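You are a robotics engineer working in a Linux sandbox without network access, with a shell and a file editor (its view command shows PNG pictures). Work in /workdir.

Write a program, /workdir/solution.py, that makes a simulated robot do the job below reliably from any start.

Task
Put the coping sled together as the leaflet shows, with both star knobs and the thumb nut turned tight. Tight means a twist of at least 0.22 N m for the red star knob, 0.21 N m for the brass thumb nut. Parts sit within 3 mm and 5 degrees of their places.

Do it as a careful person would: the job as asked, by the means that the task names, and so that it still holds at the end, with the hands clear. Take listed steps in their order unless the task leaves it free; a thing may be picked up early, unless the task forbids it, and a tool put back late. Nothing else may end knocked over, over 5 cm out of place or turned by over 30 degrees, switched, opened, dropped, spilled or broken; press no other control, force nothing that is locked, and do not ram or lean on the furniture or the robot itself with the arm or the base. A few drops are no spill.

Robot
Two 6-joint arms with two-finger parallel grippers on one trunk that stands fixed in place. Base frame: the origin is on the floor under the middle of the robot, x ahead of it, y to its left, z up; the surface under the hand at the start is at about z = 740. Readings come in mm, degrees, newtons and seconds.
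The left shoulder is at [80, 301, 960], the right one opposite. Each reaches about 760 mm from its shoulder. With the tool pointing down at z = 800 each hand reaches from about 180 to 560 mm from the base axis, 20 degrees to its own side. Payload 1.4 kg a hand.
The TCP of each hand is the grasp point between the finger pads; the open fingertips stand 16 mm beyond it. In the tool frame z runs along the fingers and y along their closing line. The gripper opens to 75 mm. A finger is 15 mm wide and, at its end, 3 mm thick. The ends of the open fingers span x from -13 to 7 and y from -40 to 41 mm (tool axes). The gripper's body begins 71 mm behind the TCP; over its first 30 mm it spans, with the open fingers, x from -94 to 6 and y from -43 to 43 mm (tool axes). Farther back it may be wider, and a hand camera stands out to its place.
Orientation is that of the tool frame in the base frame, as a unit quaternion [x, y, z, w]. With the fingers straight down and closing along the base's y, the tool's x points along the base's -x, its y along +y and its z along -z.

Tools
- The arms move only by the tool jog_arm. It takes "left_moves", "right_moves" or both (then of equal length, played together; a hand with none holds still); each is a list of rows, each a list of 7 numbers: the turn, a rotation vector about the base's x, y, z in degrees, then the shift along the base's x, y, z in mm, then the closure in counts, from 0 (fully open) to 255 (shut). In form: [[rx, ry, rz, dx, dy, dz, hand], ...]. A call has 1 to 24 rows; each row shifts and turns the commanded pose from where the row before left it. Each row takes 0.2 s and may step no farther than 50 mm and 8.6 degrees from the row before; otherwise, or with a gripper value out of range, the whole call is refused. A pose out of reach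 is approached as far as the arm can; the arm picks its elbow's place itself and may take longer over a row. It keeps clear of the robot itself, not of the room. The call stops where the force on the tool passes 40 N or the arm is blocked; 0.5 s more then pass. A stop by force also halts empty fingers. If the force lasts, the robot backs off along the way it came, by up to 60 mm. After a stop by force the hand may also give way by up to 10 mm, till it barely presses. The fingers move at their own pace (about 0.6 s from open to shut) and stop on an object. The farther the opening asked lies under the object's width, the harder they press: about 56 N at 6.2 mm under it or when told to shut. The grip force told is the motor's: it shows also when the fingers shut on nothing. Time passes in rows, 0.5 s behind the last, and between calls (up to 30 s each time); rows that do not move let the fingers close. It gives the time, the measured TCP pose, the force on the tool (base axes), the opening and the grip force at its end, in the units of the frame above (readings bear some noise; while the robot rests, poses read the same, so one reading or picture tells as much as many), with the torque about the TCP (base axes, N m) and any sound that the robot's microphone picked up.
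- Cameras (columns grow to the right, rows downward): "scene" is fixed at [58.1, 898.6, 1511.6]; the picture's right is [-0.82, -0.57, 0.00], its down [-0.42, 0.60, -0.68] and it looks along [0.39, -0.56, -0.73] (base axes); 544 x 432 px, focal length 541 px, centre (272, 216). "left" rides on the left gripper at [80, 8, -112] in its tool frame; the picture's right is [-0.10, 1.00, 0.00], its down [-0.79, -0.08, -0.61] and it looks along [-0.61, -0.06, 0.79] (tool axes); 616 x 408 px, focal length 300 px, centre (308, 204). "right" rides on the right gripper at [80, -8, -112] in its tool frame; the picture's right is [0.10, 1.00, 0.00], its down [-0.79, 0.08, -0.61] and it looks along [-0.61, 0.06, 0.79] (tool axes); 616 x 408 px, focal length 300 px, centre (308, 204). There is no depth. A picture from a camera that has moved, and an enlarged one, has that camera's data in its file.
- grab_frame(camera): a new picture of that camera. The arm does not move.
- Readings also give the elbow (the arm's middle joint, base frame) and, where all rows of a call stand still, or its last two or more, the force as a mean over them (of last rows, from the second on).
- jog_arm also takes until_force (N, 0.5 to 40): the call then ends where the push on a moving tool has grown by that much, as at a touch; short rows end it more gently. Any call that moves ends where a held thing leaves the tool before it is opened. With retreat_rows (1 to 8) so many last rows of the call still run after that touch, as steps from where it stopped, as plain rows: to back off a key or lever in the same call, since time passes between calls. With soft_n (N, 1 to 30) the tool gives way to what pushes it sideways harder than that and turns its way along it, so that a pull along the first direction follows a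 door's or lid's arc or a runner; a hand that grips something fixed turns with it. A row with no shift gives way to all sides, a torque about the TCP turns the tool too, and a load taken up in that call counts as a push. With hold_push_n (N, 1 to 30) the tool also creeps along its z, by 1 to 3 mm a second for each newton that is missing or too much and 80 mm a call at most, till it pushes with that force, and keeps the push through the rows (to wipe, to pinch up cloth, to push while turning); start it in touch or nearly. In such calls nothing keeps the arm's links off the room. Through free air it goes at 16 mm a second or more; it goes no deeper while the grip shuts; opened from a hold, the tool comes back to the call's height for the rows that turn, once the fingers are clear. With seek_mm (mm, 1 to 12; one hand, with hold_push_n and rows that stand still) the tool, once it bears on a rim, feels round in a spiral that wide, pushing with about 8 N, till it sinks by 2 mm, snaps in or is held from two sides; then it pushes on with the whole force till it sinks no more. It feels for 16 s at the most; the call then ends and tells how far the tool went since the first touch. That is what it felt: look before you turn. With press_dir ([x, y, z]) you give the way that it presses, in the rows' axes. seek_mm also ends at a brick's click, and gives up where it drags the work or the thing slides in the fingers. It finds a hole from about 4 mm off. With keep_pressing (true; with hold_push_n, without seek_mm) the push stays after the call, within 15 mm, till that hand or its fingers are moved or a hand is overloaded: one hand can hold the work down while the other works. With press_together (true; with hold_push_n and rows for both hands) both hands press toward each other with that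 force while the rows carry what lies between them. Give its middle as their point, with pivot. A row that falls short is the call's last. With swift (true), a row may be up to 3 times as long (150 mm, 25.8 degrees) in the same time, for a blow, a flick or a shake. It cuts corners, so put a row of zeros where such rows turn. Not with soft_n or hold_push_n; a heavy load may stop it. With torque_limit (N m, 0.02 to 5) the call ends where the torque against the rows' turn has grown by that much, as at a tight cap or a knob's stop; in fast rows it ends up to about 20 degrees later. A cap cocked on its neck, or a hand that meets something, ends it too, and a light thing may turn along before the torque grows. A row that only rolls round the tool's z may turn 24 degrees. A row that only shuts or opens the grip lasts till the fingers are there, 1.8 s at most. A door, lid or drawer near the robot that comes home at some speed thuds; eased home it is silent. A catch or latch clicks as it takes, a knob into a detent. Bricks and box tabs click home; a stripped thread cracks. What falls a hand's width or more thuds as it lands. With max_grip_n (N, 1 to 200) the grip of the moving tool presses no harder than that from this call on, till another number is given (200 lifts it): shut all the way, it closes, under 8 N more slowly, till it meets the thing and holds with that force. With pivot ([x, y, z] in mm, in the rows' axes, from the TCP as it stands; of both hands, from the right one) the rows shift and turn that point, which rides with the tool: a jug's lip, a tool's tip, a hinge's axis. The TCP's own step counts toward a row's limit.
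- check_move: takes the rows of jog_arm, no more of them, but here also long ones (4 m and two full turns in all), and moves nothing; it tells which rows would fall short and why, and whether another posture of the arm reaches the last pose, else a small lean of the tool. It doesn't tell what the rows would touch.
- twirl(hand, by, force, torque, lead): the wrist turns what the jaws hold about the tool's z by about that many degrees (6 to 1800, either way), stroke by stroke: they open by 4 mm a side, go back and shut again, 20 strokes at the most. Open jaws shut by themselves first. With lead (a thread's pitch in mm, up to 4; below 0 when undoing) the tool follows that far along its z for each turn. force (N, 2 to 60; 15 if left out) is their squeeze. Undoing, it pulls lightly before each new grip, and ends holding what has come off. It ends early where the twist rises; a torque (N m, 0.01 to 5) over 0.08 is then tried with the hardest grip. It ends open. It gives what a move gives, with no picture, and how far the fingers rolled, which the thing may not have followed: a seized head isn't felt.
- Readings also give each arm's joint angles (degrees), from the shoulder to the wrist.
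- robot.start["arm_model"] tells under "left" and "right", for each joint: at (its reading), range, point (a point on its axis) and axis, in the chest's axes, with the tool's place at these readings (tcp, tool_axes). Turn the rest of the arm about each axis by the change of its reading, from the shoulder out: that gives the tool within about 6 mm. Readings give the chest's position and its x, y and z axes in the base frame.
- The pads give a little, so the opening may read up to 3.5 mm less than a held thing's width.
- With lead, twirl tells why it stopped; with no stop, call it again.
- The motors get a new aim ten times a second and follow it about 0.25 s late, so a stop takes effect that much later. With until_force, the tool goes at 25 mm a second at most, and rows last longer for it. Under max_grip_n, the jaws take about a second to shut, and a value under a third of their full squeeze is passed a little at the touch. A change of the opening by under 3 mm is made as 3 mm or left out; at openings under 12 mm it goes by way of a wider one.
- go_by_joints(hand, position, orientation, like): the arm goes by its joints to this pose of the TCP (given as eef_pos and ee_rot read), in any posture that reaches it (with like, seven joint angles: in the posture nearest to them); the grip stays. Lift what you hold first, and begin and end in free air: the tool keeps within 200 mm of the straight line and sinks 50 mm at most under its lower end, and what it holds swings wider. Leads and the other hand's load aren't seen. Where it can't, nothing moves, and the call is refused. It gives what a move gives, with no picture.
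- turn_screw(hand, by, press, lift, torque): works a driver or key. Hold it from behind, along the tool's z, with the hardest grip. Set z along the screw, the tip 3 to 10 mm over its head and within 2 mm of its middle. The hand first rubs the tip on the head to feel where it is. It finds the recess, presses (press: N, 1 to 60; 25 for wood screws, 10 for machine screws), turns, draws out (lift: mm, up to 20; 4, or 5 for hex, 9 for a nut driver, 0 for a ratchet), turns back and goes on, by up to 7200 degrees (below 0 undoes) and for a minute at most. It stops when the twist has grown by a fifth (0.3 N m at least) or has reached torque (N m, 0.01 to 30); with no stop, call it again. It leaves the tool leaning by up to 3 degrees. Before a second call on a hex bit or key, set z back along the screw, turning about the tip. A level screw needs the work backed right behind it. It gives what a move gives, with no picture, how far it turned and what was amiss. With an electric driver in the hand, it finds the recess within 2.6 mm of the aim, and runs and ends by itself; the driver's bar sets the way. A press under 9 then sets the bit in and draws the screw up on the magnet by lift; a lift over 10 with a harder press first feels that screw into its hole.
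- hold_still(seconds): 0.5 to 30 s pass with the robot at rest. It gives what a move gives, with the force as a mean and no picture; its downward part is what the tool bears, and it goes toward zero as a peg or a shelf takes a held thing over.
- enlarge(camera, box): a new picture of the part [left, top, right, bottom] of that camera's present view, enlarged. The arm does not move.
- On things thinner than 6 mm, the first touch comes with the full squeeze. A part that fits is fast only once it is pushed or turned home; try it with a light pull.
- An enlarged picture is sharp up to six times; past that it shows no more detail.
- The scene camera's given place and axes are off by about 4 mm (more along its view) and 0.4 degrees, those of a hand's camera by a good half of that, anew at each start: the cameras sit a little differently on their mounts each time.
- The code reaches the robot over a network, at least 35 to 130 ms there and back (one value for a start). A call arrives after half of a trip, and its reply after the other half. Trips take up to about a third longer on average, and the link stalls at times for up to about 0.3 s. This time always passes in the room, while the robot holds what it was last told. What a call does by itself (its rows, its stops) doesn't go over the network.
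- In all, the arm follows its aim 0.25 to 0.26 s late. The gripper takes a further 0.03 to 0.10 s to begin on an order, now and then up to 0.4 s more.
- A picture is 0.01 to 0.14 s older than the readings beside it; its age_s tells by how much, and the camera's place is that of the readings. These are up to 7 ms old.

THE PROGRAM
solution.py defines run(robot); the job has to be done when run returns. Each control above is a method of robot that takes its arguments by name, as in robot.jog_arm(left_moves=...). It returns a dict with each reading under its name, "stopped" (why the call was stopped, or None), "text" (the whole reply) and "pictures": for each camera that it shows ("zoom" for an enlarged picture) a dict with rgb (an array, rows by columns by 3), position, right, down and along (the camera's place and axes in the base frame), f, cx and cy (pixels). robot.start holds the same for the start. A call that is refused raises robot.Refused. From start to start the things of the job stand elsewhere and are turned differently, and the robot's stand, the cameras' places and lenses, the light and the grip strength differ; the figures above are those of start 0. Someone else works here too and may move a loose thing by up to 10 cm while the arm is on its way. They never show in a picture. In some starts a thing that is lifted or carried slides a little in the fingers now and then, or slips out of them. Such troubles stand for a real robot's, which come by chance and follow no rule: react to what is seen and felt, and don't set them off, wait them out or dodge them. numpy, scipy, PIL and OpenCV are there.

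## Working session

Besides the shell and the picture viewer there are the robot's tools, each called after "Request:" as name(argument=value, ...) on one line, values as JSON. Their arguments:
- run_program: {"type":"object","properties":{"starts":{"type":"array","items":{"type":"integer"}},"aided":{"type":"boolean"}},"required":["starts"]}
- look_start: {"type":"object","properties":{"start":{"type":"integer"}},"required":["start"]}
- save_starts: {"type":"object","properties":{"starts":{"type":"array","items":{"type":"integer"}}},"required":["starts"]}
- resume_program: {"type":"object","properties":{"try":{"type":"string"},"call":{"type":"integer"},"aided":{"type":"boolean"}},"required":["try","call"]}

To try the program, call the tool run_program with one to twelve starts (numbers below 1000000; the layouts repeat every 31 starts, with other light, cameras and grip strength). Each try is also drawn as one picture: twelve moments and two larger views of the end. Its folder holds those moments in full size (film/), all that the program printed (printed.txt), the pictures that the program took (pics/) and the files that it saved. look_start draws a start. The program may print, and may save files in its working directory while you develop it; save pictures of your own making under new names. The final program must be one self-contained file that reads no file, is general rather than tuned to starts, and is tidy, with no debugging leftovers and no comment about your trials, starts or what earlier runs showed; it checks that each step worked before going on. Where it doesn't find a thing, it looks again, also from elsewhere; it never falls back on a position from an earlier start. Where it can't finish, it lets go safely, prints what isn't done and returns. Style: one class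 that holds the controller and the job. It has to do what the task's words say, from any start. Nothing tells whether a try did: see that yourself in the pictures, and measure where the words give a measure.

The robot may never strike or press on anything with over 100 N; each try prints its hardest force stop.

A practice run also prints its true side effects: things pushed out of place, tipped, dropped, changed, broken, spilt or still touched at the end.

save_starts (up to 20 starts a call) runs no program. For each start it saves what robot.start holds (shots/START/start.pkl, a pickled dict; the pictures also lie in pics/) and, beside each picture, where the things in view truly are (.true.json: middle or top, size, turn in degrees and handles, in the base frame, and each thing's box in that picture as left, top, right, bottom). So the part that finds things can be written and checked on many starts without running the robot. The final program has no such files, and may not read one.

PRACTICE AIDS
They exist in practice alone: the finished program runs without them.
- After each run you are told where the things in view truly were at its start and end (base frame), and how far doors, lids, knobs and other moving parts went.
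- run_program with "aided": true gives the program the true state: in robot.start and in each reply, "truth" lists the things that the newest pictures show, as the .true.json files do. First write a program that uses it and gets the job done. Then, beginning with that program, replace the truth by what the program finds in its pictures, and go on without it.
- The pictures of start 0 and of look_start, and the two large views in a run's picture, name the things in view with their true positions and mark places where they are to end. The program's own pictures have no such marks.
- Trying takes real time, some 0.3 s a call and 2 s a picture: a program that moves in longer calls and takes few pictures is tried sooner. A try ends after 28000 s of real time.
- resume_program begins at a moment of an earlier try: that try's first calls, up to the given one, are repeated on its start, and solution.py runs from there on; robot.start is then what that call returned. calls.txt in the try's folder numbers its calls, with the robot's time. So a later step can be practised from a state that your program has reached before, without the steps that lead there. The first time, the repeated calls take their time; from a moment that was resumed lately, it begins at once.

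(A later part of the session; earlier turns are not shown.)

```bash
cd /workdir; cat src/d_models.py src/m_motion.py
```

```text
# ---------------------------------------------------------------- the hand and the things of the job

# Limits of log(red / green), log(green / blue) and log(brightest), all relative to the table's wood.
COLOURS = {
    "wood": ((-0.05, 0.06), (-0.07, 0.09), (-0.9, 0.6)),
    "woody": ((-0.05, 0.16), (-0.08, 0.3), (-1.2, 1)),
    "green": ((-2, -0.22), (-0.3, 0.3), (-2.2, 0.1)),
    "dark": ((-0.35, 0.12), (-0.75, 0.02), (-4, -0.62)),
    "shade": ((-2, 0.1), (-0.7, 0.4), (-4, -0.85)),
    "white": ((-0.2, -0.04), (-0.35, -0.1), (-0.6, 1)),
    "cherry": ((0.27, 0.55), (0.02, 0.36), (-1.4, 0.4)),
    "orange": ((0.35, 1.5), (0.33, 3), (-1.4, 0.7)),
    "warm": ((0.16, 1.5), (-0.25, 3), (-2, 0.7)),
    "red": ((0.5, 3), (-0.45, 0.2), (-2, 0.3)),
    "blue": ((-3, -0.28), (-3, -0.42), (-2.2, 0.5)),
    "slate": ((-0.6, -0.08), (-0.6, -0.08), (-2.5, -0.2)),
    "walnut": ((0.1, 0.38), (-0.17, 0.22), (-2.2, -0.55)),
    "brass": ((-0.02, 0.38), (0.28, 3), (-1.8, 0.8)),
    "steel": ((-0.25, -0.04), (-0.42, -0.12), (-1.4, 0.6)),
}


def finger(side):
    """A finger's two blades, with its inner face at y = 0."""
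    tip = [(x, y, 15) for x in (6, -6.3) for y in (0, 2.7)]
    waist = [(x, y, -11) for x in (6, -26) for y in (0, 7.25)]
    root = [(x, y, z) for x, z in ((6, -51), (6, -67), (-57, -49), (-57, -67)) for y in (2.5, 23.8)]
    return np.array(tip + waist) * (1, side, 1), np.array(waist + root) * (1, side, 1)


OPEN_FINGERS = join(*[hull(blade + (0, side * 37.5, 0), 1.5) for side in (1, -1) for blade in finger(side)])
FINGERS = {side: [solid(blade) for blade in finger(side)]
           + block((-94, -57), sorted((0, side * 22)), (-67, -47)).solids for side in (1, -1)}
HOUSING = block((-94, 8), (-48, 48), (-101, -57)).solids
WRIST = block((-82, -6), (-38, 38), (-205, -100)).solids + block((-10, 106), (-26, 26), (-144, -104)).solids


def hand_solids(opening):
    return HOUSING + [body for side in (1, -1) for body in moved(FINGERS[side], shift(0, side * opening / 2))]


def stud(x, y, top):
    tip = lathe([(4, top - 16), (4, top - 1.9), (3.05, top)], (x, y), METAL, 16, 2.2)
    return join(piece(tip.edges[np.abs(tip.edges[:, 2] - top + 2) < 1], tip.rings), holes([(x, y)], 3.05, top, 16),
                piece(solids=lathe([(4, 12), (4, top - 2), (3, top)], (x, y)).solids))


def pin(x, y):
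    tip = lathe([(3, 12), (3, PIN_TOP - 1.2), (1.85, PIN_TOP)], (x, y), METAL, 12, 99)
    return join(piece(tip.edges[tip.edges[:, 2] == PIN_TOP], solids=tip.solids), holes([(x, y)], 3, PIN_TOP - 1.2, 12))


STUDS = {"A": (-95, -12, 74.8), "B": (0, -12, 74.8), "C": (78, -20, 95.2)}
PINS, PIN_TOP = [(-95, -50), (-95, 26), (0, -50), (0, 26), (-60, 60), (60, 60)], 24.0
LETTERING = np.array([[(x, y, 12) for x in np.arange(40, 112, 1.5)] for y in (-66, -64, -62, -60)])
BASE = join(block((-125, 125), (-75, 75), (0, 12), step=4), *[stud(*s) for s in STUDS.values()], *[pin(*p) for p in PINS])
BASE_SKIN = skin(BASE.solids)
PEG_HEIGHT = 17.0
BOARD_SKIN = skin(join(block((-55, 55), (-22, 22), (0, 10)),
                       *[lathe([(8, 10), (8, PEG_HEIGHT - 1)], (x, 0)) for x in (-30, 30)]).solids)
TRUNK_SKIN = skin(block((100, 166), (-440, 440), (60, 118)).solids, 12)
LEAFLET_SKIN = skin([solid([(x, y, z) for x in (-210, 210) for y, z in ((0, 0), (130, 266), (193, 0))])], 12)


def kind(name, colour, shape, period, width, tips, pinch, place=0.0, lead=0.0, rim=None):
    """A sort of part, which looks the same after a turn by period (0: by any turn).

    It is that wide between the fingers. They close along its y on y = place, lead mm short of its middle,
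    with their tips and the middle of their touch at those heights. Rim is its colour seen at a slant.
    """
    span = np.abs(shape.edges[shape.edges[:, 12] == HOLE, 0]).max(initial=0) * (period > 100)
    extent = np.ptp(np.vstack([body.points for body in shape.solids]), axis=0)
    return Record(name=name, colour=colour, rim=rim or colour, shape=shape, period=period, width=width, tips=tips,
                  pinch=pinch, place=place, lead=lead, skin=skin(shape.solids), height=extent[2],
                  span=span, radius=norm(extent) / 2, area=np.sort(extent)[1:].prod())


GUARD = kind("chip guard", "orange", join(
    block((-85, 85), (-10.65, 9), (0, 5.7)), block((-85, 85), (8.6, 14.15), (0, 41.8), group=WALL),
    holes([(-60, 0), (60, 0)], 3.55, 5.7)), 360, 6, 20, 31, place=11.4, lead=20, rim="warm")
FENCE = kind("fence block", "cherry", join(
    block((-54, 54), (-13, 13), (0, 18), 0.35), holes([(0, 0)], 4.6, 18), holes([(-38, 0), (38, 0)], 3.5, 18)),
    180, 26, 3, 11, rim="warm")
SPACER = kind("spacer", "dark", join(
    lathe([(9.5, 0), (10, 0.5), (10, 13.5), (9.5, 14)]), holes([(0, 0)], 4.55, 14)), 0, 20, 2.5, 8, rim="shade")
BAR = kind("clamp bar", "blue", join(
    block((-66, 66), (-15, 15), (0, 10), 0.25), holes([(-47.5, 0), (47.5, 0)], 4.7, 10)), 180, 30, 2, 6,
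    rim="blue slate")
WASHER = kind("washer", "steel", join(
    lathe([(13.5, 0), (14, 0.5), (14, 4.5), (13.5, 5)], group=METAL), holes([(0, 0)], 4.5, 5),
    piece(circle((0, 0), 13.8, 4.8, (0, 1), (1, 0), FACE))), 0, 28, -2, 2.5)
KNOB = kind("star knob", "red", join(
    star([(16.8, 10.1), (18.4, 12), (18.4, 21), (16.8, 23.1)], 2.5), lathe([(10.2, 0), (10.2, 10.1)])), 72, 37.5, 10, 17)
GRIP = kind("walnut grip", "walnut", join(
    lathe([(17.8, 0), (17.8, 5.1), (13.5, 12.4), (16.4, 30), (16.45, 57.8), (12.6, 70)], splits=(2,)),
    holes([(0, 0)], 4.55, 70)), 0, 33, 33, 45)
NUT = kind("thumb nut", "brass", join(
    lathe([(14, 6.3), (14.5, 6.8), (14.5, 14.3), (13.6, 15.7)]), lathe([(8.7, 0), (8.7, 6.3)]), holes([(0, 0)], 4.35, 15.7)),
    0, 28.6, 4.5, 10.5)
KINDS = (GUARD, FENCE, SPACER, BAR, WASHER, KNOB, GRIP, NUT)

# The leaflet's order: each part's kind and its seat on the base.
STEPS = [(GUARD, shift(0, 60, 12)),
         *[(FENCE, shift(x, -12, 12) @ turn("z", 90)) for x in (-95, 0)],
         *[(SPACER, shift(x, -12, 30)) for x in (-95, 0)],
         (BAR, shift(-47.5, -12, 44)),
         *[(WASHER, shift(x, -12, 54)) for x in (-95, 0)],
         *[(KNOB, shift(x, -12, 59)) for x in (-95, 0)],
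         (GRIP, shift(78, -20, 12)),
         (NUT, shift(78, -20, 82))]


THREADED, PITCH = (KNOB, NUT), 1.25
TIGHT = 0.38  # N m, a good margin over what is asked
HOVER = 50.0
TILTS = {15: 0.0, 5: 1.5, 25: 0.7, 35: 2.5, 45: 5.0, 55: 9.0}
RELAY_COST = 4.0
# Where the hands look from: swing and reach from the shoulder, height, yaw and tilt; mirrored for the right arm.
STATIONS = ((30, 300, 250, 30, 0), (25, 420, 200, 10, 5), (-10, 300, 250, -10, 0), (-15, 430, 190, -40, 10),
            (-45, 380, 220, -20, 0), (-40, 420, 200, -75, 0), (5, 200, 250, 30, -10))


def grasp_on(kind, heading, tilt):
    """The tool's pose in a part's frame."""
    t = np.radians(tilt)
    height = kind.tips + 15.5 * np.cos(t) + 6 * np.sin(t)
    back = kind.lead + (height - kind.pinch) * np.tan(t)
    return shift(0, kind.place, height) @ turn("z", heading) @ tool_pose((-back, 0, 0), 0, tilt)


def hover_over(kind, tool):
    """Where the tool waits before a grasp, so that its camera has the whole part in view."""
    back = unit(tool[:3, 0] * (1, 1, 0)) * 0.4 * kind.radius * (kind.period > 100)
    return shift(back + (0, 0, HOVER)) @ tool


def nearest_twin(kind, pose, other, seated=False):
    """Of the turns of a part about its axis that look the same, or sit the same, the one nearest to another pose."""
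    angle = yaw_of(inv(pose) @ other)
    return pose @ turn("z", angle - (wrap(angle, kind.period) if kind.period > 100 * seated else 0))


def entries(seat):
    """The heights over its seat at which a part meets the tips of its studs and of its pins."""
    tips = [top for x, y, top in STUDS.values() if abs(y - seat[1, 3]) < 1 and abs(x - seat[0, 3]) < 50][:1]
    return [top - seat[2, 3] for top in tips + [PIN_TOP] * int(seat[2, 3] < PIN_TOP and seat[0, 3] < 50)]


def closure_for(opening):
    return int(np.clip(255 * (1 - opening / 75), 0, 255))


class SledBuilder:
    """The controller of both arms and the job that they do."""

    def __init__(self, robot):
        self.robot = robot
        self.arms = {}
        for i, (hand, side) in enumerate(SIDE.items()):
            lens = read_picture(robot.start["pictures"][hand])
            mount = inv(tool_reading(robot.start, hand)) @ lens.pose
            self.arms[hand] = Record(
                name=hand, root=shift(60, side * 300, 960), lens=lens, told_mount=mount, mount=mount,
                wood=wood_colour([lens]), closure=0, held=None, parked=False, way=np.zeros(6), friction=np.c_[np.zeros(6), FRICTION],
                doubt=np.tile(np.eye(2) * 0.09, (6, 1, 1)), errors=3 + len(ERROR_MEAN) * i + np.arange(len(ERROR_MEAN)))
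        self.parts = [Record(kind=kind, pose=None, level=0.0, spread=None, in_camera=None, mounted=False, seat=None)
                      for kind, _ in STEPS]
        self.base, self.table, self.fixtures = False, None, {"trunk": (on_table(0, 0), TRUNK_SKIN)}
        self.read(robot.start)
        self.state = np.r_[np.zeros(3), ERROR_MEAN, ERROR_MEAN]
        self.covariance = np.diag(np.r_[60, 60, 10, ERROR_SPREAD, ERROR_SPREAD] ** 2)
        for arm in self.arms.values():
            self.trust_start(arm)

    # ------------------------------------------------------------ readings and their errors

    def read(self, reply):
        for hand, arm in self.arms.items():
            j, s = reply[hand + "_joint angles"], SIDE[hand]
            arm.q = refine(arm.root, [-s * j[0], j[1], j[3], j[4], s * (j[5] - 90), s * j[6]], tool_reading(reply, hand))
            arm.width = reply[hand + "_width"]
            arm.force = np.array(reply[hand + "_contact_force"])
        return reply

    def correction(self, arm, q, way, state=None):
        """What the links' true angles have beyond the motors' readings: offset, play and sag."""
        errors = (self.state if state is None else state)[arm.errors]
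        load = weight_on_joints(q)
        return errors[:6] - errors[6:12] * way + np.array([0, errors[12] * load[0], 0, errors[13] * load[1], 0, 0])

    def root(self, arm, state=None):
        errors = (self.state if state is None else state)[arm.errors]
        return arm.root @ from_vector(np.r_[errors[14:16], 0, errors[16:]])

    def true_pose(self, arm, q, way, state=None):
        return forward(self.root(arm, state), q + self.correction(arm, q, way, state))

    def angles(self, arm):
        return arm.q + self.correction(arm, arm.q, arm.way)

    def tool(self, arm):
        return self.true_pose(arm, arm.q, arm.way)

    def rates(self, arm, function):
        """How a function of the state changes with the base's pose and with an arm's errors."""
        here = function(self.state)
        rates = np.zeros((len(here), len(self.state)))
        for i in (0, 1, 2, *arm.errors):
            rates[:, i] = (function(self.state + 0.01 * np.eye(len(self.state))[i]) - here) / 0.01
        return rates

    def update(self, rates, surprise, spread, left):
        """Corrects the state by a measurement that had that spread beforehand and has that much left."""
        gain = self.covariance @ rates.T @ inv(spread)
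        self.state = self.state + gain @ surprise
        self.covariance = self.covariance - gain @ (spread - left) @ gain.T

    def trust_start(self, arm):
        """In its start posture an arm's grasp point is close to where it is read."""
        def miss(state):
            return gap(forward(arm.root, arm.q), self.true_pose(arm, arm.q, arm.way, state))[3:]

        rates = self.rates(arm, miss)
        self.update(rates, -miss(self.state), rates @ self.covariance @ rates.T + np.eye(3) * 2 ** 2, 0)

    def solve(self, arm, pose):
        """True joint angles for a tool pose, or None where the motors cannot get there."""
        angles = inverse(self.root(arm), pose)
        return angles if angles is not None and self.room_in_joints(arm, angles) > 0 else None

    def room_in_joints(self, arm, angles):
        q = angles - self.state[arm.errors[:6]]
        return np.minimum(q - JOINT_LOW, JOINT_HIGH - q).min()

    # ------------------------------------------------------------ motion

    def take_over(self, arm):
        """Makes the robot's commanded pose a known one: the pose that is read."""
        pose, q, s = forward(arm.root, arm.q), arm.q, SIDE[arm.name]
        arm.command = q.copy()
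        with suppress(self.robot.Refused):
            self.read(self.robot.go_by_joints(
                hand=arm.name, position=pose[:3, 3].tolist(),
                orientation=Rotation.from_matrix(pose[:3, :3]).as_quat().tolist(),
                like=[float(a) for a in (-s * q[0], q[1], 0, q[2], q[3], 90 + s * q[4], s * q[5])]))

    def play(self, arm, commands, hold=0, **options):
        """Sends joint commands as rows; tells whether they all ran."""
        rows, scale = [], 3 if options.get("swift") else 1
        for command in commands:
            start = arm.command
            step = gap(forward(arm.root, start), forward(arm.root, command))
            count = int(max(norm(step[:3]) / 8.2, norm(step[3:]) / 47) / scale) + 1
            poses = [forward(arm.root, q) for q in np.linspace(start, command, count + 1)]
            rows += [[*map(float, gap(a, b)), arm.closure] for a, b in zip(poses, poses[1:])]
            arm.command = command
        rows += [[0.0] * 6 + [arm.closure]] * hold
        for i in range(0, len(rows), 24):
            reply = self.read(self.robot.jog_arm(**{arm.name + "_moves": rows[i:i + 24]}, **options))
            if reply["stopped"] or "out of reach" in reply["text"]:
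                self.take_over(arm)
                return False
        return True

    def drive(self, arm, path, pace=1.0, hold=1, free=True, **options):
        """Follows true joint angles. Each motor is led by as much as its friction takes; idle ones are left slack."""
        before, here, way = arm.q, self.angles(arm), np.zeros(6)
        commands, command, travel = [], arm.q + arm.friction[:, 0], np.zeros(6)
        for angles in timed(arm.root, [here, *path], pace):
            moving = np.abs(angles - here) > 0.04
            travel = np.where(moving & (np.sign(angles - here) != way), 0, travel) + np.abs(angles - here) * moving
            way, here = np.where(moving, np.sign(angles - here), way), np.where(moving, angles, here)
            led = here - self.correction(arm, here, way) + arm.friction[:, 0] + arm.friction[:, 1] * way
            command = np.where(moving, led, command).clip(JOINT_LOW - LEAD_ROOM, JOINT_HIGH + LEAD_ROOM)
            commands.append(command)
        done = self.play(arm, commands, hold, **options)
        change = arm.q - before
        arm.way = np.where(travel > 1, way, (arm.way + change / ERROR_MEAN[6:12]).clip(-1, 1))
        self.age_calibration(arm, np.abs(change))
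        if done and free:
            self.learn_friction(arm, np.abs(change), way)
        return done

    def learn_friction(self, arm, change, way):
        """Updates each joint's bias and friction from how far it rests behind its command."""
        for j in np.flatnonzero(way):
            doubt = arm.doubt[j] + np.eye(2) * (0.05 ** 2 + min(change[j] * 0.008, 0.15) ** 2)
            h = np.array([1, way[j]])
            gain = doubt @ h / (h @ doubt @ h + (0.17 if change[j] > 0.08 else 0.05) ** 2)
            arm.friction[j] += gain * np.clip(arm.command[j] - arm.q[j] - h @ arm.friction[j], -0.7, 0.7)
            arm.friction[j] = arm.friction[j].clip((-1.5, 0.15), (1.5, 3.0))
            arm.doubt[j] = doubt - np.outer(gain, h @ doubt)

    def age_calibration(self, arm, moved):
        offsets = arm.errors[:6]
        self.covariance[offsets, offsets] += np.minimum(0.02 + 0.003 * moved, 0.08) ** 2

    def fingers(self, arm, opening, force=200):
        """Opens to that many mm, or shuts with at most that force."""
        arm.closure = closure_for(opening)
        self.play(arm, [], hold=1 if opening else 2, max_grip_n=force)
```

```bash
cd /workdir; cat src/n_sight.py src/o_plan.py src/p_survey.py src/q_grasp.py
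```

```text
    # ------------------------------------------------------------ sight

    def look(self, arm, at=None, margin=8.0):
        """A picture from a hand's camera, enlarged round some points in that camera's frame if they are given."""
        if at is None:
            picture = self.robot.grab_frame(camera=arm.name)["pictures"][arm.name]
        else:
            lens = arm.lens
            pixels = project(lens, at).clip(0, lens.size)
            need = np.ptp(pixels, axis=0) + 2 * margin * lens.f / at[:, 2].mean()
            size = lens.size * np.clip((need / lens.size).max(), 0.2, 1)
            corner = ((pixels.min(0) + pixels.max(0) - size) / 2).clip(0, lens.size - size)
            box = [int(edge) for edge in (*corner, *(corner + size))]
            picture = self.robot.enlarge(camera=arm.name, box=box)["pictures"]["zoom"]
        view = read_picture(picture)
        arm.q = refine(arm.root, arm.q, view.pose @ inv(arm.told_mount), 0.3)
        view.arm, view.q, view.way, view.opening = arm, arm.q, arm.way, arm.width
        return self.develop(view)

    def develop(self, view):
        """Scales a view's colours by the table's and marks what the hand hides."""
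        view.image = view.raw / view.arm.wood
        view.fingers = moved(hand_solids(view.opening), inv(view.arm.mount))
        view.hand = silhouette(view, [body.points for body in view.fingers], int(view.f / 90))
        return view

    def camera(self, view, state=None):
        return self.true_pose(view.arm, view.q, view.way, state) @ view.arm.mount

    def expect(self, view, pose=None):
        """A pose (or the base's) in a view's camera, how the state moves it there, and its covariance."""
        def seen(state):
            return inv(self.camera(view, state)) @ (on_table(*state[:3]) if pose is None else pose)

        expected = seen(self.state)
        rates = self.rates(view.arm, lambda state: to_vector(inv(expected) @ seen(state)))
        joints = rates[:, view.arm.errors[:6]]
        return expected, rates, (rates @ self.covariance @ rates.T + joints @ joints.T * 0.1 ** 2
                                 + np.diag([0.2, 0.2, 0.2, 0.7, 0.7, 0.7]) ** 2)

    def blockers(self, view, but=()):
        """The solids of the hand and of the parts, in a view's camera."""
        to_camera, bodies = inv(self.camera(view)), list(view.fingers)
        for part in self.parts:
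            if part not in but and (part is view.arm.held or part.pose is not None):
                pose = part.in_camera if part is view.arm.held else to_camera @ self.place_of(part)
                bodies += moved(part.kind.shape.solids, pose)
        return bodies

    def place_of(self, part):
        return self.base_pose() @ part.seat if part.mounted else part.pose

    def base_pose(self):
        return on_table(*self.state[:3])

    def measure_base(self, views, start=None):
        """Fits the base and corrects the state by it; gives its pose by this camera, or None."""
        expected, rates, spread = self.expect(views[0])
        reach = 12.0 if start is not None else np.clip(3 * np.sqrt(np.trace(spread[3:, 3:])), 4, 15)
        mounted = [part for part in self.parts if part.mounted]
        found = fit(BASE, "green shade", views, expected, spread, self.blockers(views[0], mounted), reach, start, mounted)
        if found.share < 0.6 or found.count < 25:
            return None
        self.update(rates, to_vector(inv(expected) @ found.pose), spread, found.spread)
        return self.camera(views[0]) @ found.pose

    def calibrate_mount(self, arm):
        """Finds where the camera sits from how the open fingers look."""
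        view = self.look(arm, apply(inv(arm.told_mount), [(0, y, z) for y in (-45, 45) for z in (-15, 15)]))
        found = fit(OPEN_FINGERS, "dark", [view], inv(arm.told_mount), np.diag([0.1, 0.1, 0.1, 3, 3, 3]) ** 2, (), 6)
        if found.share > 0.7:
            arm.mount = inv(found.pose)

    def find_base(self, views):
        """Finds the base in survey views, and with it the errors of both arms."""
        matches = sorted(((*match_base(view, self.camera(view)), view) for view in views), key=lambda m: -m[0])
        matches = [(inv(self.camera(view)) @ pose, view) for score, pose, view in matches if score > 0.3]
        if not matches:
            return False
        pose = self.camera(matches[0][1]) @ matches[0][0]
        self.state[:3] = *pose[:2, 3], yaw_of(pose)
        self.forget_base(60, 10)
        used, covariance = [], self.covariance
        for start, view in matches:
            expected, _, spread = self.expect(view)
            start = start @ turn("z", 180 * (abs(yaw_of(inv(expected) @ start)) > 90))
            known = np.trace(spread[3:, 3:]) < 25
            if known or norm(gap(expected, start)[3:]) < 130:
                if self.measure_base([view], None if known else start) is not None:
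                    used.append(view)
        if self.lettering(used, 180) > self.lettering(used, 0):
            self.state[2] += 180
        self.covariance = covariance
        used = [view for view in used if self.measure_base([view]) is not None]
        return all(any(view.arm is arm for view in used) for arm in self.arms.values())

    def forget_base(self, shifted, turned):
        self.covariance[:3], self.covariance[:, :3] = 0, 0
        self.covariance[:3, :3] = np.diag([shifted, shifted, turned]) ** 2

    def lettering(self, views, yaw):
        """How patchy the base looks where its name is printed, were it turned by that yaw."""
        values = []
        for view in views:
            pixels = project(view, apply(inv(self.camera(view)) @ self.base_pose() @ turn("z", yaw), LETTERING))
            shown = in_frame(view, pixels) & (sample(view.hand.astype(np.float32), pixels) == 0)
            steps = np.abs(np.diff(np.log(sample(view.image, pixels)[..., 0] + 0.04), axis=1))
            values += list(steps[shown[:, 1:] & shown[:, :-1]])
        return np.mean(values) if values else 0.0

    # ------------------------------------------------------------ room to move

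    def obstacles(self, but=(), fixed=True):
        """Points on everything that stands on the table, or on the parts alone."""
        clouds = [apply(self.base_pose(), BASE_SKIN)] if self.base and fixed else []
        clouds += [apply(pose, points) for pose, points in self.fixtures.values() if fixed]
        clouds += [apply(self.place_of(part), part.kind.skin) for part in self.parts
                   if part.pose is not None and part not in but]
        return np.vstack(clouds + [np.zeros((0, 3))])

    def clearance(self, arm, angles, opening, points, load=()):
        """How far the arm, and a load given as solids in the tool's frame, stay from some points."""
        frames = joint_frames(self.root(arm), angles)
        local = apply(inv(frames[-1]), points)
        room = distance(local[(np.abs(local - (0, 0, -70)) < 190).all(1)], [*hand_solids(opening), *WRIST, *load])
        tall = points[points[:, 2] > TABLE + 60]
        for a, b in ((frames[2][:3, 3], frames[3][:3, 3]), (frames[3][:3, 3], frames[4][:3, 3])):
            share = np.clip((tall - a) @ (b - a) / ((b - a) @ (b - a)), 0, 1)
            room = min(room, norm(tall - a - np.outer(share, b - a), axis=1).min(initial=200) - 55)
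        lowest = min(apply(frames[-1], body.points)[:, 2].min() for body in HOUSING + WRIST)
        return min(room, lowest - TABLE)

    def load_of(self, arm):
        return moved(arm.held.kind.shape.solids, arm.mount @ arm.held.in_camera) if arm.held else []

    def upright(self, arm, angles, rise):
        """Joint angles along a straight rise of the tool; None where the arm cannot follow it."""
        pose = forward(self.root(arm), angles)
        path = [inverse(self.root(arm), shift(0, 0, dz) @ pose) for dz in np.linspace(0, rise, int(abs(rise) / 12) + 2)]
        return None if any(q is None or self.room_in_joints(arm, q) < -2 for q in path) else path

    def route(self, arm, goal):
        """The lowest way to some joint angles, up, across and down, that keeps clear of everything."""
        here, points, load = self.angles(arm), self.obstacles(), self.load_of(arm)
        heights = [forward(self.root(arm), q)[2, 3] for q in (here, goal)]
        best = (-np.inf, None)
        for level in (0, *np.arange(TABLE + 70, TABLE + 271, 25)):
            up, down = (self.upright(arm, q, max(level - z, 0)) for q, z in zip((here, goal), heights))
            if up is None or down is None or 0 < level < min(heights):
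                continue
            across = np.linspace(up[-1], down[-1], int(np.abs(down[-1] - up[-1]).max() / 2.5) + 2)
            room = 18.0
            for q in across:
                lowest = min(apply(forward(self.root(arm), q), body.points)[:, 2].min() for body in FINGERS[1] + load)
                room = min(room, lowest - TABLE, self.clearance(arm, q, arm.width, points, load))
                if room <= best[0]:
                    break
            if room > best[0]:
                best = room, up[1:] * int(level > heights[0]) + down[::-1][:len(down) if level > heights[1] else 1]
            if room >= 18:
                break
        return best[1] if best[0] > 4 else None

    def travel(self, arm, goal):
        """Goes to some joint angles, once the other arm is out of the way."""
        for other in self.arms.values():
            if other is not arm and not other.parked:
                self.park(other)
        arm.parked = False
        return self.follow(arm, goal)

    def follow(self, arm, goal):
        for _ in range(3):
            path = self.route(arm, goal)
            if path is not None and self.drive(arm, path):
                return True
            self.rise(arm, 30)
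        return False

    def rise(self, arm, height, pace=0.5):
        path = self.upright(arm, self.angles(arm), height)
        return path is not None and self.drive(arm, path[1:], pace, free=False)

    def park(self, arm):
        side = SIDE[arm.name]
        arm.parked = self.follow(arm, inverse(self.root(arm), tool_pose([250, side * 480, 980], side * 40)))

    # ------------------------------------------------------------ finding things

    def survey(self, stations):
        """Takes pictures of the table from stations given as swing, reach, height, yaw and tilt."""
        views = []
        for arm in sorted(self.arms.values(), key=lambda arm: arm.parked):
            side = SIDE[arm.name]
            self.fingers(arm, 75)
            for swing, reach, height, yaw, tilt in stations:
                point = apply(arm.root @ turn("z", side * swing), (reach, 0, 0))
                goal = self.solve(arm, tool_pose((*point[:2], TABLE + height), side * yaw, tilt))
                if goal is not None and self.travel(arm, goal):
                    views.append(self.look(arm))
                    if arm.mount is arm.told_mount:
                        self.calibrate_mount(arm)
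        return views

    def viewpoints(self, point, away):
        """Arms and joint angles, the easiest first, from which a camera has a point in free view that far away."""
        points, found = self.obstacles(), []
        for arm in self.arms.values():
            for yaw, tilt in product(range(0, 360, 20), (5, 20, 35)):
                pose = tool_pose(point, yaw, tilt) @ shift(-apply(arm.mount, (0, -0.3 * away, 0.95 * away)))
                cost = TILTS[5] * tilt / 30 + 2 * arm.parked + self.effort(arm, pose, pose, 75, points, 8)
                if cost < np.inf and self.clearance(arm, self.solve(arm, pose), 75, points) > 15:
                    found.append(Record(cost=cost, arm=arm, yaw=yaw, angles=self.solve(arm, pose)))
        chosen = []
        for candidate in sorted(found, key=lambda candidate: candidate.cost):
            if all(abs(wrap(candidate.yaw - other.yaw)) > 45 for other in chosen):
                chosen.append(candidate)
        return chosen

    def search(self, part):
        """Looks for a part round the place where it was, from several sides; tells whether it was found."""
        for viewpoint in self.viewpoints(part.pose[:3, 3], 290)[:4]:
            viewpoint.arm.closure = 0
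            if self.travel(viewpoint.arm, viewpoint.angles) and part in self.notice(self.look(viewpoint.arm)):
                return True
        part.pose = None
        return False

    def map_table(self, views):
        """Finds the table's top and the leaflet that stands on it."""
        wood, white = (np.max([plan_view(view, self.camera(view), colour_mask(name, view.image), 0) for view in views], 0)
                       for name in ("wood", "white"))
        score, pose = match_rectangle(white * (1 - wood), wood, (210, 96), 25, range(-178, 0, 2))
        if score > 0.3:
            self.fixtures["leaflet"] = pose @ shift(0, -96, 0), LEAFLET_SKIN
        labels, _ = ndimage.label(ndimage.binary_opening(wood > 0.5, iterations=2))
        top = labels == np.bincount(labels[labels > 0]).argmax()
        self.table = ConvexHull(GRID[top][:, :2]).equations

    def inside_table(self, points):
        """How far some points stay from the table's edge."""
        return -(np.atleast_2d(points)[:, :2] @ self.table[:, :2].T + self.table[:, 2]).max()

    def sightings(self, view, kinds=KINDS):
        """The loose parts that a view seems to show, each with a measure of how sure that is."""
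        camera, seen = self.camera(view), []
        for kind in kinds:
            for overlap, pose in match_blobs(view, camera, kind, [(shift(0, 0, PEG_HEIGHT * (kind is WASHER)), kind.period)]):
                beyond_base = (np.abs(apply(inv(self.base_pose()), pose[:3, 3])[:2]) - (125, 75)).max()
                if beyond_base < 0 or self.inside_table(pose[:3, 3]) < 0 or self.behind_leaflet(pose[:3, 3]):
                    continue
                found = fit_lying(kind, view, inv(camera) @ pose, np.diag([1, 1, 8, 5, 5, 3.0]) ** 2, view.fingers, 5)
                sure = overlap * found.share * wood_around(view, kind.shape, found.pose)
                if sure > 0.15:
                    seen.append(Record(kind=kind, pose=levelled(camera @ found.pose), level=pose[2, 3] - TABLE, sure=sure,
                                       weight=(sure / found.pose[2, 3]) ** 2))
        return seen

    def behind_leaflet(self, point):
        if "leaflet" not in self.fixtures:
            return False
        x, y, _ = apply(inv(self.fixtures["leaflet"][0]), point)
        return abs(x) < 210 and y > 0

    def find_parts(self, views):
        """Gives each loose part the place where most views show one of its kind."""
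        seen = sorted((s for view in views for s in self.sightings(view)), key=lambda s: -s.weight)
        groups = []
        for s in seen:
            group = next((g for g in groups if g[0].kind is s.kind and apart(g[0].pose, s.pose) < 28), None)
            groups.append([s]) if group is None else group.append(s)
        loose = [part for part in self.parts if not part.mounted]
        for part in loose:
            part.pose = None
        for group in sorted(groups, key=lambda g: -sum(s.sure ** 2 for s in g)):
            kind, pose = group[0].kind, group[0].pose.copy()
            pose[:3, 3] = np.average([s.pose[:3, 3] for s in group], 0, [s.weight for s in group])
            part = next((part for part in loose if part.kind is kind and part.pose is None), None)
            others = self.obstacles(fixed=False)
            if part and distance(others, moved(kind.shape.solids, pose)) > -2:
                part.pose, part.level = pose, group[0].level

    def find_board(self):
        """The peg board lies under the two washers."""
        poses = [part.pose for part in self.parts if part.kind is WASHER and part.pose is not None]
        if "board" not in self.fixtures and len(poses) == 2 and abs(apart(*poses) - 60) < 15:
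            a, b = (pose[:2, 3] for pose in poses)
            self.fixtures["board"] = on_table(*(a + b) / 2, np.degrees(np.arctan2(*(b - a)[::-1]))), BOARD_SKIN

    # ------------------------------------------------------------ choosing grasps

    def effort(self, arm, pose, start, opening, points, bound=np.inf):
        """How awkward it is to come straight to a tool pose from a start; infinite if that is over a bound."""
        path, joints, room = [], np.inf, np.inf
        for step in np.linspace(0, start[:3, 3] - pose[:3, 3], 4):
            path.append(self.solve(arm, shift(step) @ pose))
            joints = min(joints, 0 if path[-1] is None else self.room_in_joints(arm, path[-1]))
            if joints < 3 or 25 / joints > bound:
                return np.inf
        for angles in path:
            room = min(room, self.clearance(arm, angles, opening, points))
            if room < 2 or 25 / joints + 15 / room > bound:
                return np.inf
        return 25 / joints + 15 / room

    def options(self, kind, pose, points, rise=None):
        """For each arm and each way to hold a part at a pose: the least effort and the heading that has it.

        With a rise the pose is a seat, to which the part comes straight down from that height.
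        """
        points = points[(points[:, 2] > pose[2, 3] + 1) & (norm(points[:, :2] - pose[:2, 3], axis=1) < 420)]
        step = 180 if kind.period > 100 else 36 if kind is KNOB and not rise else 15
        best = {}
        for arm in self.arms.values():
            for tilt, cost in TILTS.items():
                for heading in np.arange(0, 360, step) + 90 * (kind is KNOB):
                    key = arm.name, tilt, heading * (kind.period == 360)
                    bound, tool = best.get(key, (30,))[0], pose @ grasp_on(kind, heading, tilt)
                    start = shift(0, 0, rise) @ tool if rise else hover_over(kind, tool)
                    effort = cost + self.effort(arm, tool, start, kind.width + 16, points, bound - cost)
                    if effort < bound:
                        best[key] = effort, heading
        return best

    @staticmethod
    def link(starts, ends, target):
        """The cheapest way to take a part with one set of options and leave it at a target with another."""
        ways = [Record(cost=starts[key][0] + ends[key][0], hand=key[0], tilt=key[1], heading=starts[key][1],
                       target=target @ turn("z", ends[key][1] - starts[key][1])) for key in starts if key in ends]
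        return min(ways, key=lambda way: way.cost, default=Record(cost=np.inf))

    def spots(self, kind, points, wish, count):
        """Free places on the table for a part: those with the least of a function of the place."""
        cells = GRID[::4, ::4].reshape(-1, 3)
        near, found = cKDTree(points[:, :2]), []
        for cell in cells[np.argsort(wish(cells))]:
            if all(norm(cell - pose[:3, 3]) > 45 for pose in found):
                for yaw in range(0, kind.period, 45) if kind.period > 100 else [0]:
                    outline = apply(on_table(*cell[:2], yaw), kind.skin[::5])
                    if self.inside_table(outline) > 20 and near.query(outline[:, :2])[0].min() > 24:
                        found.append(on_table(*cell[:2], yaw))
            if len(found) >= count:
                break
        return found

    def spans(self, points):
        """How far some points are from the left and from the right shoulder."""
        return np.array([norm(points[..., :2] - arm.root[:2, 3], axis=-1) for arm in self.arms.values()])

    def plan(self, part, seat):
        """The next carry that brings a part to its seat: straight there, or to a spot where it is taken anew."""
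        kind, points, target = part.kind, self.obstacles([part]), self.base_pose() @ seat
        starts = self.options(kind, part.pose, points)
        ends = self.options(kind, target, points, entries(seat)[0] + 25)
        best = self.link(starts, ends, target)
        best.seated = True
        if best.cost > RELAY_COST + 6:
            for spot in self.spots(kind, points, lambda cells: self.spans(cells).max(0) + abs(cells[:, 0] - 380), 12):
                there = self.options(kind, spot, points)
                way = self.link(starts, there, spot)
                way.cost += RELAY_COST + self.link(there, ends, target).cost
                way.seated = False
                best = min(best, way, key=lambda way: way.cost)
        return best if best.cost < np.inf else None
```

```bash
cd /workdir; cat src/r_handle.py src/s_screw.py src/t_job.py
```

```text
    # ------------------------------------------------------------ taking and leaving parts

    def move(self, arm, pose, pace=0.4, **options):
        """Takes the tool straight to a pose nearby."""
        here = self.tool(arm)
        path = [inverse(self.root(arm), between(here, pose, share))
                for share in np.linspace(0, 1, int(norm(gap(here, pose)[3:]) / 10) + 2)[1:]]
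        return all(q is not None for q in path) and self.drive(arm, path, pace, **options)

    def levers(self, arm, point):
        """The tool's turn and the shift of a point that rides with it, for one degree of each joint."""
        rates = jacobian(self.root(arm), self.angles(arm))
        rates[3:] += np.cross(np.radians(rates[:3].T), point - self.tool(arm)[:3, 3]).T
        return rates

    def nudge(self, arm, rates, step):
        """Makes a small step, given in units of its tolerance, with the joints whose stick and slip harm it least."""
        best = (np.inf, None)
        for chosen in product((0, 1), repeat=6):
            used = rates * chosen
            change = np.linalg.solve(used.T @ used + np.eye(6) * 0.02, used.T @ step)
            change *= np.abs(change) > 0.08
            cost = norm(rates @ change - step) ** 2 + norm(rates * 0.13 * (change != 0)) ** 2 + 99 * (not change.any())
            best = min(best, (cost, change), key=lambda choice: choice[0])
        return self.drive(arm, [self.angles(arm) + best[1]], hold=2)

    def close_up(self, arm, kind, in_camera, margin=8.0):
        return self.look(arm, apply(in_camera, kind.skin), margin)

    def notice(self, view):
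        """Brings the places of the loose parts up to date with a view; gives the parts that it shows."""
        loose = [part for part in self.parts if part.pose is not None and not part.mounted]
        pairs = [(apart(part.pose, s.pose), part, s) for s in self.sightings(view) for part in loose if part.kind is s.kind]
        shown, used = [], []
        for moved_by, part, s in sorted(pairs, key=lambda pair: pair[0]):
            if moved_by < (135 if s.sure > 0.4 else 25) and part not in shown and s not in used:
                if distance(self.obstacles([part], fixed=False), moved(part.kind.shape.solids, s.pose)) > -2:
                    shown.append(part)
                    used.append(s)
                    part.pose = s.pose if s.sure > 0.3 else part.pose
        return shown

    def measure_loose(self, arm, part, doubt):
        """Fits a part that lies within some mm of where it is thought to be; tells whether it is there."""
        kind = part.kind
        view = self.close_up(arm, kind, inv(self.tool(arm) @ arm.mount) @ part.pose, 6 + doubt)
        camera = self.camera(view)
        ray = part.pose[:3, 3] - camera[:3, 3]
        resting = shift(ray * (TABLE + part.level - part.pose[2, 3]) / ray[2]) @ part.pose
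        spread = np.diag([0.5, 0.5, doubt * 100 / kind.radius, doubt, doubt, 2]) ** 2
        found = fit_lying(kind, view, inv(camera) @ resting, spread, self.blockers(view, [part]), doubt + 1)
        if found.share > 0.6:
            part.pose, part.spread = levelled(camera @ found.pose), found.spread
        return found.share > 0.6

    def measure_held(self, arm, closely=False):
        """Fits the part between the fingers, which may have slid; tells whether it is still there."""
        part, kind = arm.held, arm.held.kind
        if abs(arm.width + 1.5 - kind.width) > 4:
            return False
        to_part = np.kron(np.eye(2), (arm.mount @ part.in_camera)[:3, :3].T)
        spread = to_part @ np.diag([1, 3, 1.5, 2.5, 1.5, 2.5]) ** 2 @ to_part.T
        spread[2, 2] += 6 ** 2 * (kind is KNOB)
        views = [self.close_up(arm, kind, part.in_camera, 7)]
        found = fit_part(kind, views[0], part.in_camera, spread, views[0].fingers, 5)
        if found.share < 0.5:
            return False
        change = to_vector(inv(part.in_camera) @ found.pose)
        if closely and kind.period > 100:
            thirds = np.array_split(kind.skin[np.argsort(kind.skin[:, 0])], 3)
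            views = [self.look(arm, apply(found.pose, third), 2) for third in thirds]
        if norm(change[[3, 5]]) < 2.5 and norm(change[:2]) < 2:
            spread = part.spread + spread * 0.01
        found = fit(kind.shape, kind.rim, views, part.in_camera, spread, views[0].fingers, 1.5, found.pose)
        part.in_camera, part.spread = found.pose, found.spread
        return True

    def held_pose(self, arm):
        return self.tool(arm) @ arm.mount @ arm.held.in_camera

    def tool_for(self, arm, pose):
        """The tool's pose that puts the held part at a pose."""
        return pose @ inv(arm.mount @ arm.held.in_camera)

    def take(self, part, way):
        """Picks a part up; False if it is not where it was, or does not stay in the fingers."""
        arm, kind, planned = self.arms[way.hand], part.kind, part.pose
        grasp = shift(0, 0, max(0.7 - kind.tips - part.level, 0)) @ grasp_on(kind, way.heading, way.tilt)
        arm.closure = closure_for(kind.width + 20)
        if not self.travel(arm, self.solve(arm, hover_over(kind, part.pose @ grasp))):
            return False
        shown = self.notice(self.look(arm))
        if part in shown and apart(part.pose, planned) > 20:
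            return False
        if not self.measure_loose(arm, part, 3 if part in shown else 8):
            self.search(part)
            return False
        part.pose = nearest_twin(kind, part.pose, planned)
        if self.effort(arm, part.pose @ grasp, self.tool(arm), kind.width + 16, self.around(part)) == np.inf:
            return False
        self.move(arm, shift(0, 0, 10) @ part.pose @ grasp, hold=2)
        self.measure_loose(arm, part, 2)
        part.pose = nearest_twin(kind, part.pose, planned)
        self.move(arm, part.pose @ grasp, hold=2)
        self.fingers(arm, 0)
        arm.held, part.in_camera = part, inv(self.tool(arm) @ arm.mount) @ part.pose
        part.spread = part.spread + np.diag([1, 0.3, 2, 1, 1.5, 0.5]) ** 2
        if not self.measure_held(arm):
            self.let_go(arm)
            return False
        part.pose = None
        self.rise(arm, HOVER)
        return self.measure_held(arm, closely=True)

    def around(self, part):
        points = self.obstacles([part])
        return points[points[:, 2] > part.pose[2, 3] + 1]

    def let_go(self, arm, rise=HOVER):
        part = arm.held
        part.pose, part.level, arm.held = levelled(self.held_pose(arm)), 0.0, None
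        self.fingers(arm, part.kind.width + 14)
        self.rise(arm, rise)

    def set_down(self, arm, pose):
        """Leaves the held part on the table."""
        if not self.travel(arm, self.solve(arm, shift(0, 0, 30) @ self.tool_for(arm, pose))) or not self.measure_held(arm):
            return False
        self.move(arm, shift(0, 0, 6) @ self.tool_for(arm, pose))
        self.move(arm, shift(0, 0, -3) @ self.tool_for(arm, pose), 0.15, free=False)
        part = arm.held
        self.let_go(arm)
        return self.measure_loose(arm, part, 4)

    # ------------------------------------------------------------ putting parts on the studs and pins

    def misfit(self, arm, goal):
        """Looks at the base; gives the held part's pose and the step to a goal given in the base's frame."""
        to_camera = inv(self.tool(arm) @ arm.mount) @ self.base_pose()
        tips = np.array([*STUDS.values(), *[(*p, PIN_TOP) for p in PINS]])
        tips = tips[norm(tips[:, :2] - goal[:2, 3], axis=1) < max(arm.held.kind.radius, 30)]
        views = [self.look(arm), self.look(arm, apply(to_camera, tips), 20)]
        base = self.measure_base(views)
        if base is None:
            return None, None
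        here = self.held_pose(arm)
        step = gap(here, nearest_twin(arm.held.kind, base @ goal, here, seated=True))
        return here, step

    def aim(self, arm, goal):
        """Puts the held part where the shoulder alone takes it down to a goal; gives the shoulder's turn for that."""
        span = arm.held.kind.span
        tolerance = np.array([1.2, 1.2, 20 / max(span, 3), 0.4, 0.4, 2.5])
        for tries in range(12):
            here, step = self.misfit(arm, goal)
            if here is None:
                return None
            rates = self.levers(arm, here[:3, 3])
            arc = rates[:, 1] / rates[5, 1]
            rest = step - arc * step[5]
            miss = norm(rest[3:5]) + span * np.radians(abs(rest[2]))
            if miss < 0.6 + 0.07 * tries and norm(rest[:2]) < 2.5 and -12 < step[5] < -2:
                return step[5] / rates[5, 1]
            rates[:5] -= np.outer(arc[:5], rates[5])
            self.nudge(arm, rates / tolerance[:, None], np.r_[rest[:5], step[5] + 7] / tolerance)
        return None

    def height_over(self, arm, seat):
        return (inv(self.base_pose() @ seat) @ self.held_pose(arm))[2, 3]

    def wiggle(self, arm, size=1.0):
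        """Rocks the wrist while the hand presses down, which frees a part that has caught."""
        rest, swings = arm.command, np.diag([0, 0, 0, 4, 3, 4])[3:] * size
        self.play(arm, [rest + sign * swing for swing in swings for sign in (1, 1, -1, -1)] + [rest], hold=2)
        arm.way[3:] = 0

    def sink(self, arm, seat, height):
        """Moves the held part to a height over its seat, or presses toward it; gives the height that it has then."""
        pose = nearest_twin(arm.held.kind, self.base_pose() @ seat @ shift(0, 0, height), self.held_pose(arm), True)
        self.move(arm, self.tool_for(arm, pose), 0.25, free=False)
        return self.height_over(arm, seat)

    def lower(self, arm, seat):
        """Takes the held part down its studs and pins; tells whether it gets to its seat."""
        floor, height, stalls = max(-arm.held.kind.tips, 0), self.height_over(arm, seat), 0
        while stalls < 6:
            goal = max(height - 13, floor - 4)
            height = self.sink(arm, seat, goal)
            if goal < floor and height < floor + 4.5:
                return True
            if height > goal + 7:
                self.sink(arm, seat, height + 4)
                self.sink(arm, seat, height - 4 - stalls)
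                self.wiggle(arm, 1 + stalls / 4)
                height, stalls = self.height_over(arm, seat), stalls + 1
        return False

    def enter(self, arm, seat):
        """Sets the held part on the tips of its studs or pins; tells whether they have found its holes."""
        part, entry = arm.held, shift(0, 0, entries(seat)[0]) @ seat
        angle = self.aim(arm, shift(0, 0, -0.7) @ entry)
        if angle is None:
            return False
        self.drive(arm, [self.angles(arm) + (0, angle + 0.3, 0, 0, 0, 0)], 0.15, hold=0, free=False)
        self.move(arm, shift(0, 0, -7 - self.height_over(arm, entry)) @ self.tool(arm), 0.15, free=False)
        for wiggled in (False, True):
            here, step = self.misfit(arm, entry)
            if here is None:
                return False
            if step[5] > 2.5:
                return norm(step[3:5]) < 5
            if not wiggled:
                self.wiggle(arm, 0.7)
        ray = here[:3, 3] - (self.tool(arm) @ arm.mount)[:3, 3]
        part.in_camera[:3, 3] *= 1 + np.clip(step[5], -4, 4) / ray[2]
        return False

    def thread_on(self, arm, seat):
        """Puts the held part over its studs and pins and takes it down to its seat, or to the start of its thread."""
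        entry = shift(0, 0, entries(seat)[0]) @ seat
        start = self.tool_for(arm, self.base_pose() @ shift(0, 0, 22) @ entry)
        if not self.travel(arm, self.solve(arm, start)) or not self.measure_held(arm):
            return False
        self.misfit(arm, seat)
        self.move(arm, self.tool_for(arm, self.base_pose() @ shift(0, 0, 7) @ entry), hold=2)
        for _ in range(5):
            if self.enter(arm, seat):
                return self.sink(arm, seat, 4) < 12 if arm.held.kind in THREADED else self.lower(arm, seat)
            self.rise(arm, 7 - self.height_over(arm, entry), 0.2)
        return False

    def inspect(self, arm, part, seat, height=0.0, doubt=2.0):
        """Looks at a part on the base that should be about that high over its seat; gives its step from there, or None."""
        kind, part.pose = part.kind, self.base_pose() @ seat @ shift(0, 0, height)
        views = [self.look(arm), self.close_up(arm, kind, inv(self.tool(arm) @ arm.mount) @ part.pose, 12)]
        base = self.measure_base(views)
        expected = inv(self.camera(views[1])) @ (self.base_pose() if base is None else base) @ seat @ shift(0, 0, height)
        spread = np.diag([0.7, 0.7, 0.7 if kind.span else 30, 0.7, 0.7, doubt]) ** 2
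        fits = [fit_part(kind, views[1], expected @ turn("z", yaw), spread, self.blockers(views[1], [part]), 2 + doubt)
                for yaw in ((0, 24, -24) if kind is KNOB else (0,))]
        found = max(fits, key=lambda found: found.share)
        miss = to_vector(inv(expected) @ found.pose)
        return miss + (0, 0, 0, 0, 0, height) if found.share > 0.5 and norm(miss[3:5]) < 2.5 and norm(miss[:2]) < 4 else None

    def check_seat(self, arm, part, seat):
        """Tells whether a part that was left on the base sits on its seat, and notes just how."""
        miss = self.inspect(arm, part, seat)
        part.mounted = miss is not None and abs(miss[5]) < 3
        if part.mounted:
            part.seat = seat @ shift(*miss[3:5].clip(-0.7, 0.7)) @ turn("z", miss[2])
        return part.mounted

    # ------------------------------------------------------------ screwing

    def hold_on(self, way, height, yaw):
        """The tool's pose on a threaded part at a height over its seat, with the hand at a yaw of the room."""
        return shift(apply(self.base_pose() @ way.seat, (0, 0, height))) @ grasp_on(way.kind, yaw, way.tilt)

    def plan_strokes(self, part, seat):
        """The arm, the tilt and the range of yaw that turn a part in the fewest strokes, or None."""
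        points, ways = self.obstacles([part]), []
        points = points[points[:, 2] > TABLE + seat[2, 3] + 1]
        for arm, tilt in product(self.arms.values(), TILTS):
            way = Record(arm=arm, tilt=tilt, kind=part.kind, seat=seat)
            free = [self.effort(arm, self.hold_on(way, -2, yaw), self.hold_on(way, 20, yaw), part.kind.width + 18,
                                points, 6) < np.inf for yaw in range(0, 360, 6)]
            for (run,) in ndimage.find_objects(ndimage.label(free * 2)[0]):
                sweep, middle = (run.stop - run.start - 1) * 6, (run.start + run.stop - 1) * 3
                if sweep >= 54:
                    ways.append(Record(**vars(way), cost=720 / (sweep - 18) + TILTS[tilt] + arm.parked,
                                       start=middle + sweep / 2, middle=middle, end=middle - sweep / 2))
        return min(ways, key=lambda way: way.cost, default=None)

    def hand_yaw(self, way):
        return way.middle + wrap(yaw_of(self.tool(way.arm) @ inv(self.hold_on(way, 0, way.middle))))

    def orbit(self, way, height, yaw, **options):
        """Takes the hand round a stud to a yaw, and to its hold on a part at a height."""
        arm, start = way.arm, self.hand_yaw(way)
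        level = self.tool(arm)[2, 3] - self.hold_on(way, 0, start)[2, 3]
        poses = [self.hold_on(way, level + (height - level) * min(4 * share, 1), start + (yaw - start) * share)
                 for share in np.linspace(0, 1, int(abs(yaw - start) / 8) + 2)[1:]]
        path = [inverse(self.root(arm), pose) for pose in poses]
        return all(q is not None for q in path) and self.drive(arm, path, hold=2, **options)

    def twist(self, way):
        """The likeliest torque about the stud, from how far the joints trail their commands beyond their friction."""
        arm = way.arm
        rates = self.levers(arm, apply(self.base_pose() @ way.seat, (0, 0, 10)))
        motion = np.linalg.solve(rates, (0, 0, -1, 0, 0, 0))
        sliding = np.sign(motion) * (np.abs(motion) > 0.08)
        torques = STIFFNESS * (arm.command - arm.q - arm.friction[:, 0] - arm.friction[:, 1] * sliding)
        doubts = STIFFNESS * np.where(sliding, (0.3, 0.9, 0.7, 0.4, 0.4, 0.15), arm.friction[:, 1])
        loads = rates.T * np.r_[0.2, 0.2, 1, np.degrees([2.5, 2.5, 4]) / 1000]
        return -loads[:, 2] @ np.linalg.solve(loads @ loads.T + np.diag(doubts ** 2), torques)

    def stroke(self, way, height, yaw, press):
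        """Turns a gripped part on from a yaw, in ever smaller steps near its seat; tells whether it got tight."""
        twists, step = [0.0], 5
        while yaw > way.end:
            step = min(step, yaw - way.end)
            yaw, height = yaw - step, height - step * PITCH / 360
            if not self.orbit(way, height - press, yaw, free=False, **({"torque_limit": 0.35} if step > 20 else {})):
                yaw, step = min(self.hand_yaw(way), yaw + step - 1), 5
                continue
            twists.append(self.twist(way))
            if (twists[-1] > TIGHT and twists[-2] > 0.7 * TIGHT) or min(twists[-6:]) > 0.8 * TIGHT:
                return True
            step = 4 if max(twists[-2:]) > 0.5 * TIGHT else np.clip(20 * height, 16, 72)
        return False

    def screw_down(self, part, seat):
        """Turns a part that sits on its thread, stroke by stroke; tells whether it got tight."""
        way, height, turned = self.plan_strokes(part, seat), 7.0, 0.0
        if way is None:
            return False
        arm, opening = way.arm, part.kind.width + 18
        arm.closure = closure_for(opening)
        if not self.travel(arm, self.solve(arm, self.hold_on(way, 20, way.middle))):
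            return False
        while turned < 12 * 360:
            miss = self.inspect(arm, part, seat, height, 2 if turned else 4)
            if miss is None:
                return False
            height, lobe = miss[5], yaw_of(self.base_pose() @ seat) + miss[2] + 90
            start = way.start - (way.start - lobe) % 36 * (part.kind is KNOB)
            self.orbit(way, height, start)
            self.fingers(arm, 0)
            tight = self.stroke(way, height, start, 1.5 if height < 6 else 3)
            self.fingers(arm, opening)
            if tight:
                self.rise(arm, 30)
                return True
            turned += start - way.end
        return False

    # ------------------------------------------------------------ the job

    def look_round(self):
        """Finds the base, the table and the parts."""
        views = self.survey(STATIONS)
        for arm in self.arms.values():
            arm.wood = wood_colour([view for view in views if view.arm is arm])
        views = [self.develop(view) for view in views]
        self.base = self.find_base(views)
        if self.base:
            self.map_table(views)
            self.find_parts(views)
            self.find_board()
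        return self.base

    def choose(self, kind, seat):
        """The loose part of a kind that is easiest to bring to a seat, and the way to do it."""
        plans = [(part, self.plan(part, seat)) for part in self.parts
                 if part.kind is kind and part.pose is not None and not part.mounted]
        return min((plan for plan in plans if plan[1]), key=lambda plan: plan[1].cost, default=(None, None))

    def mount(self, kind, seat):
        """One step of the leaflet; tells whether it is done."""
        for _ in range(6):
            part, way = self.choose(kind, seat)
            if part is None:
                return False
            arm = self.arms[way.hand]
            if not self.take(part, way):
                if arm.held:
                    return False
                continue
            if not way.seated:
                self.set_down(arm, way.target)
                continue
            place = nearest_twin(kind, seat, inv(self.base_pose()) @ way.target, seated=True)
            if not self.thread_on(arm, place):
                return False
            self.let_go(arm, 30 if kind in THREADED else entries(seat)[0] + 20)
            if kind in THREADED and not self.screw_down(part, place):
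                return False
            arm = next(arm for arm in self.arms.values() if not arm.parked)
            return self.check_seat(arm, part, place)
        return False

    def build(self):
        for arm in self.arms.values():
            self.take_over(arm)
        if not self.look_round():
            return
        for kind, seat in STEPS:
            if not self.mount(kind, seat):
                print("Not done:", kind.name)
                return
        for arm in self.arms.values():
            self.park(arm)
```

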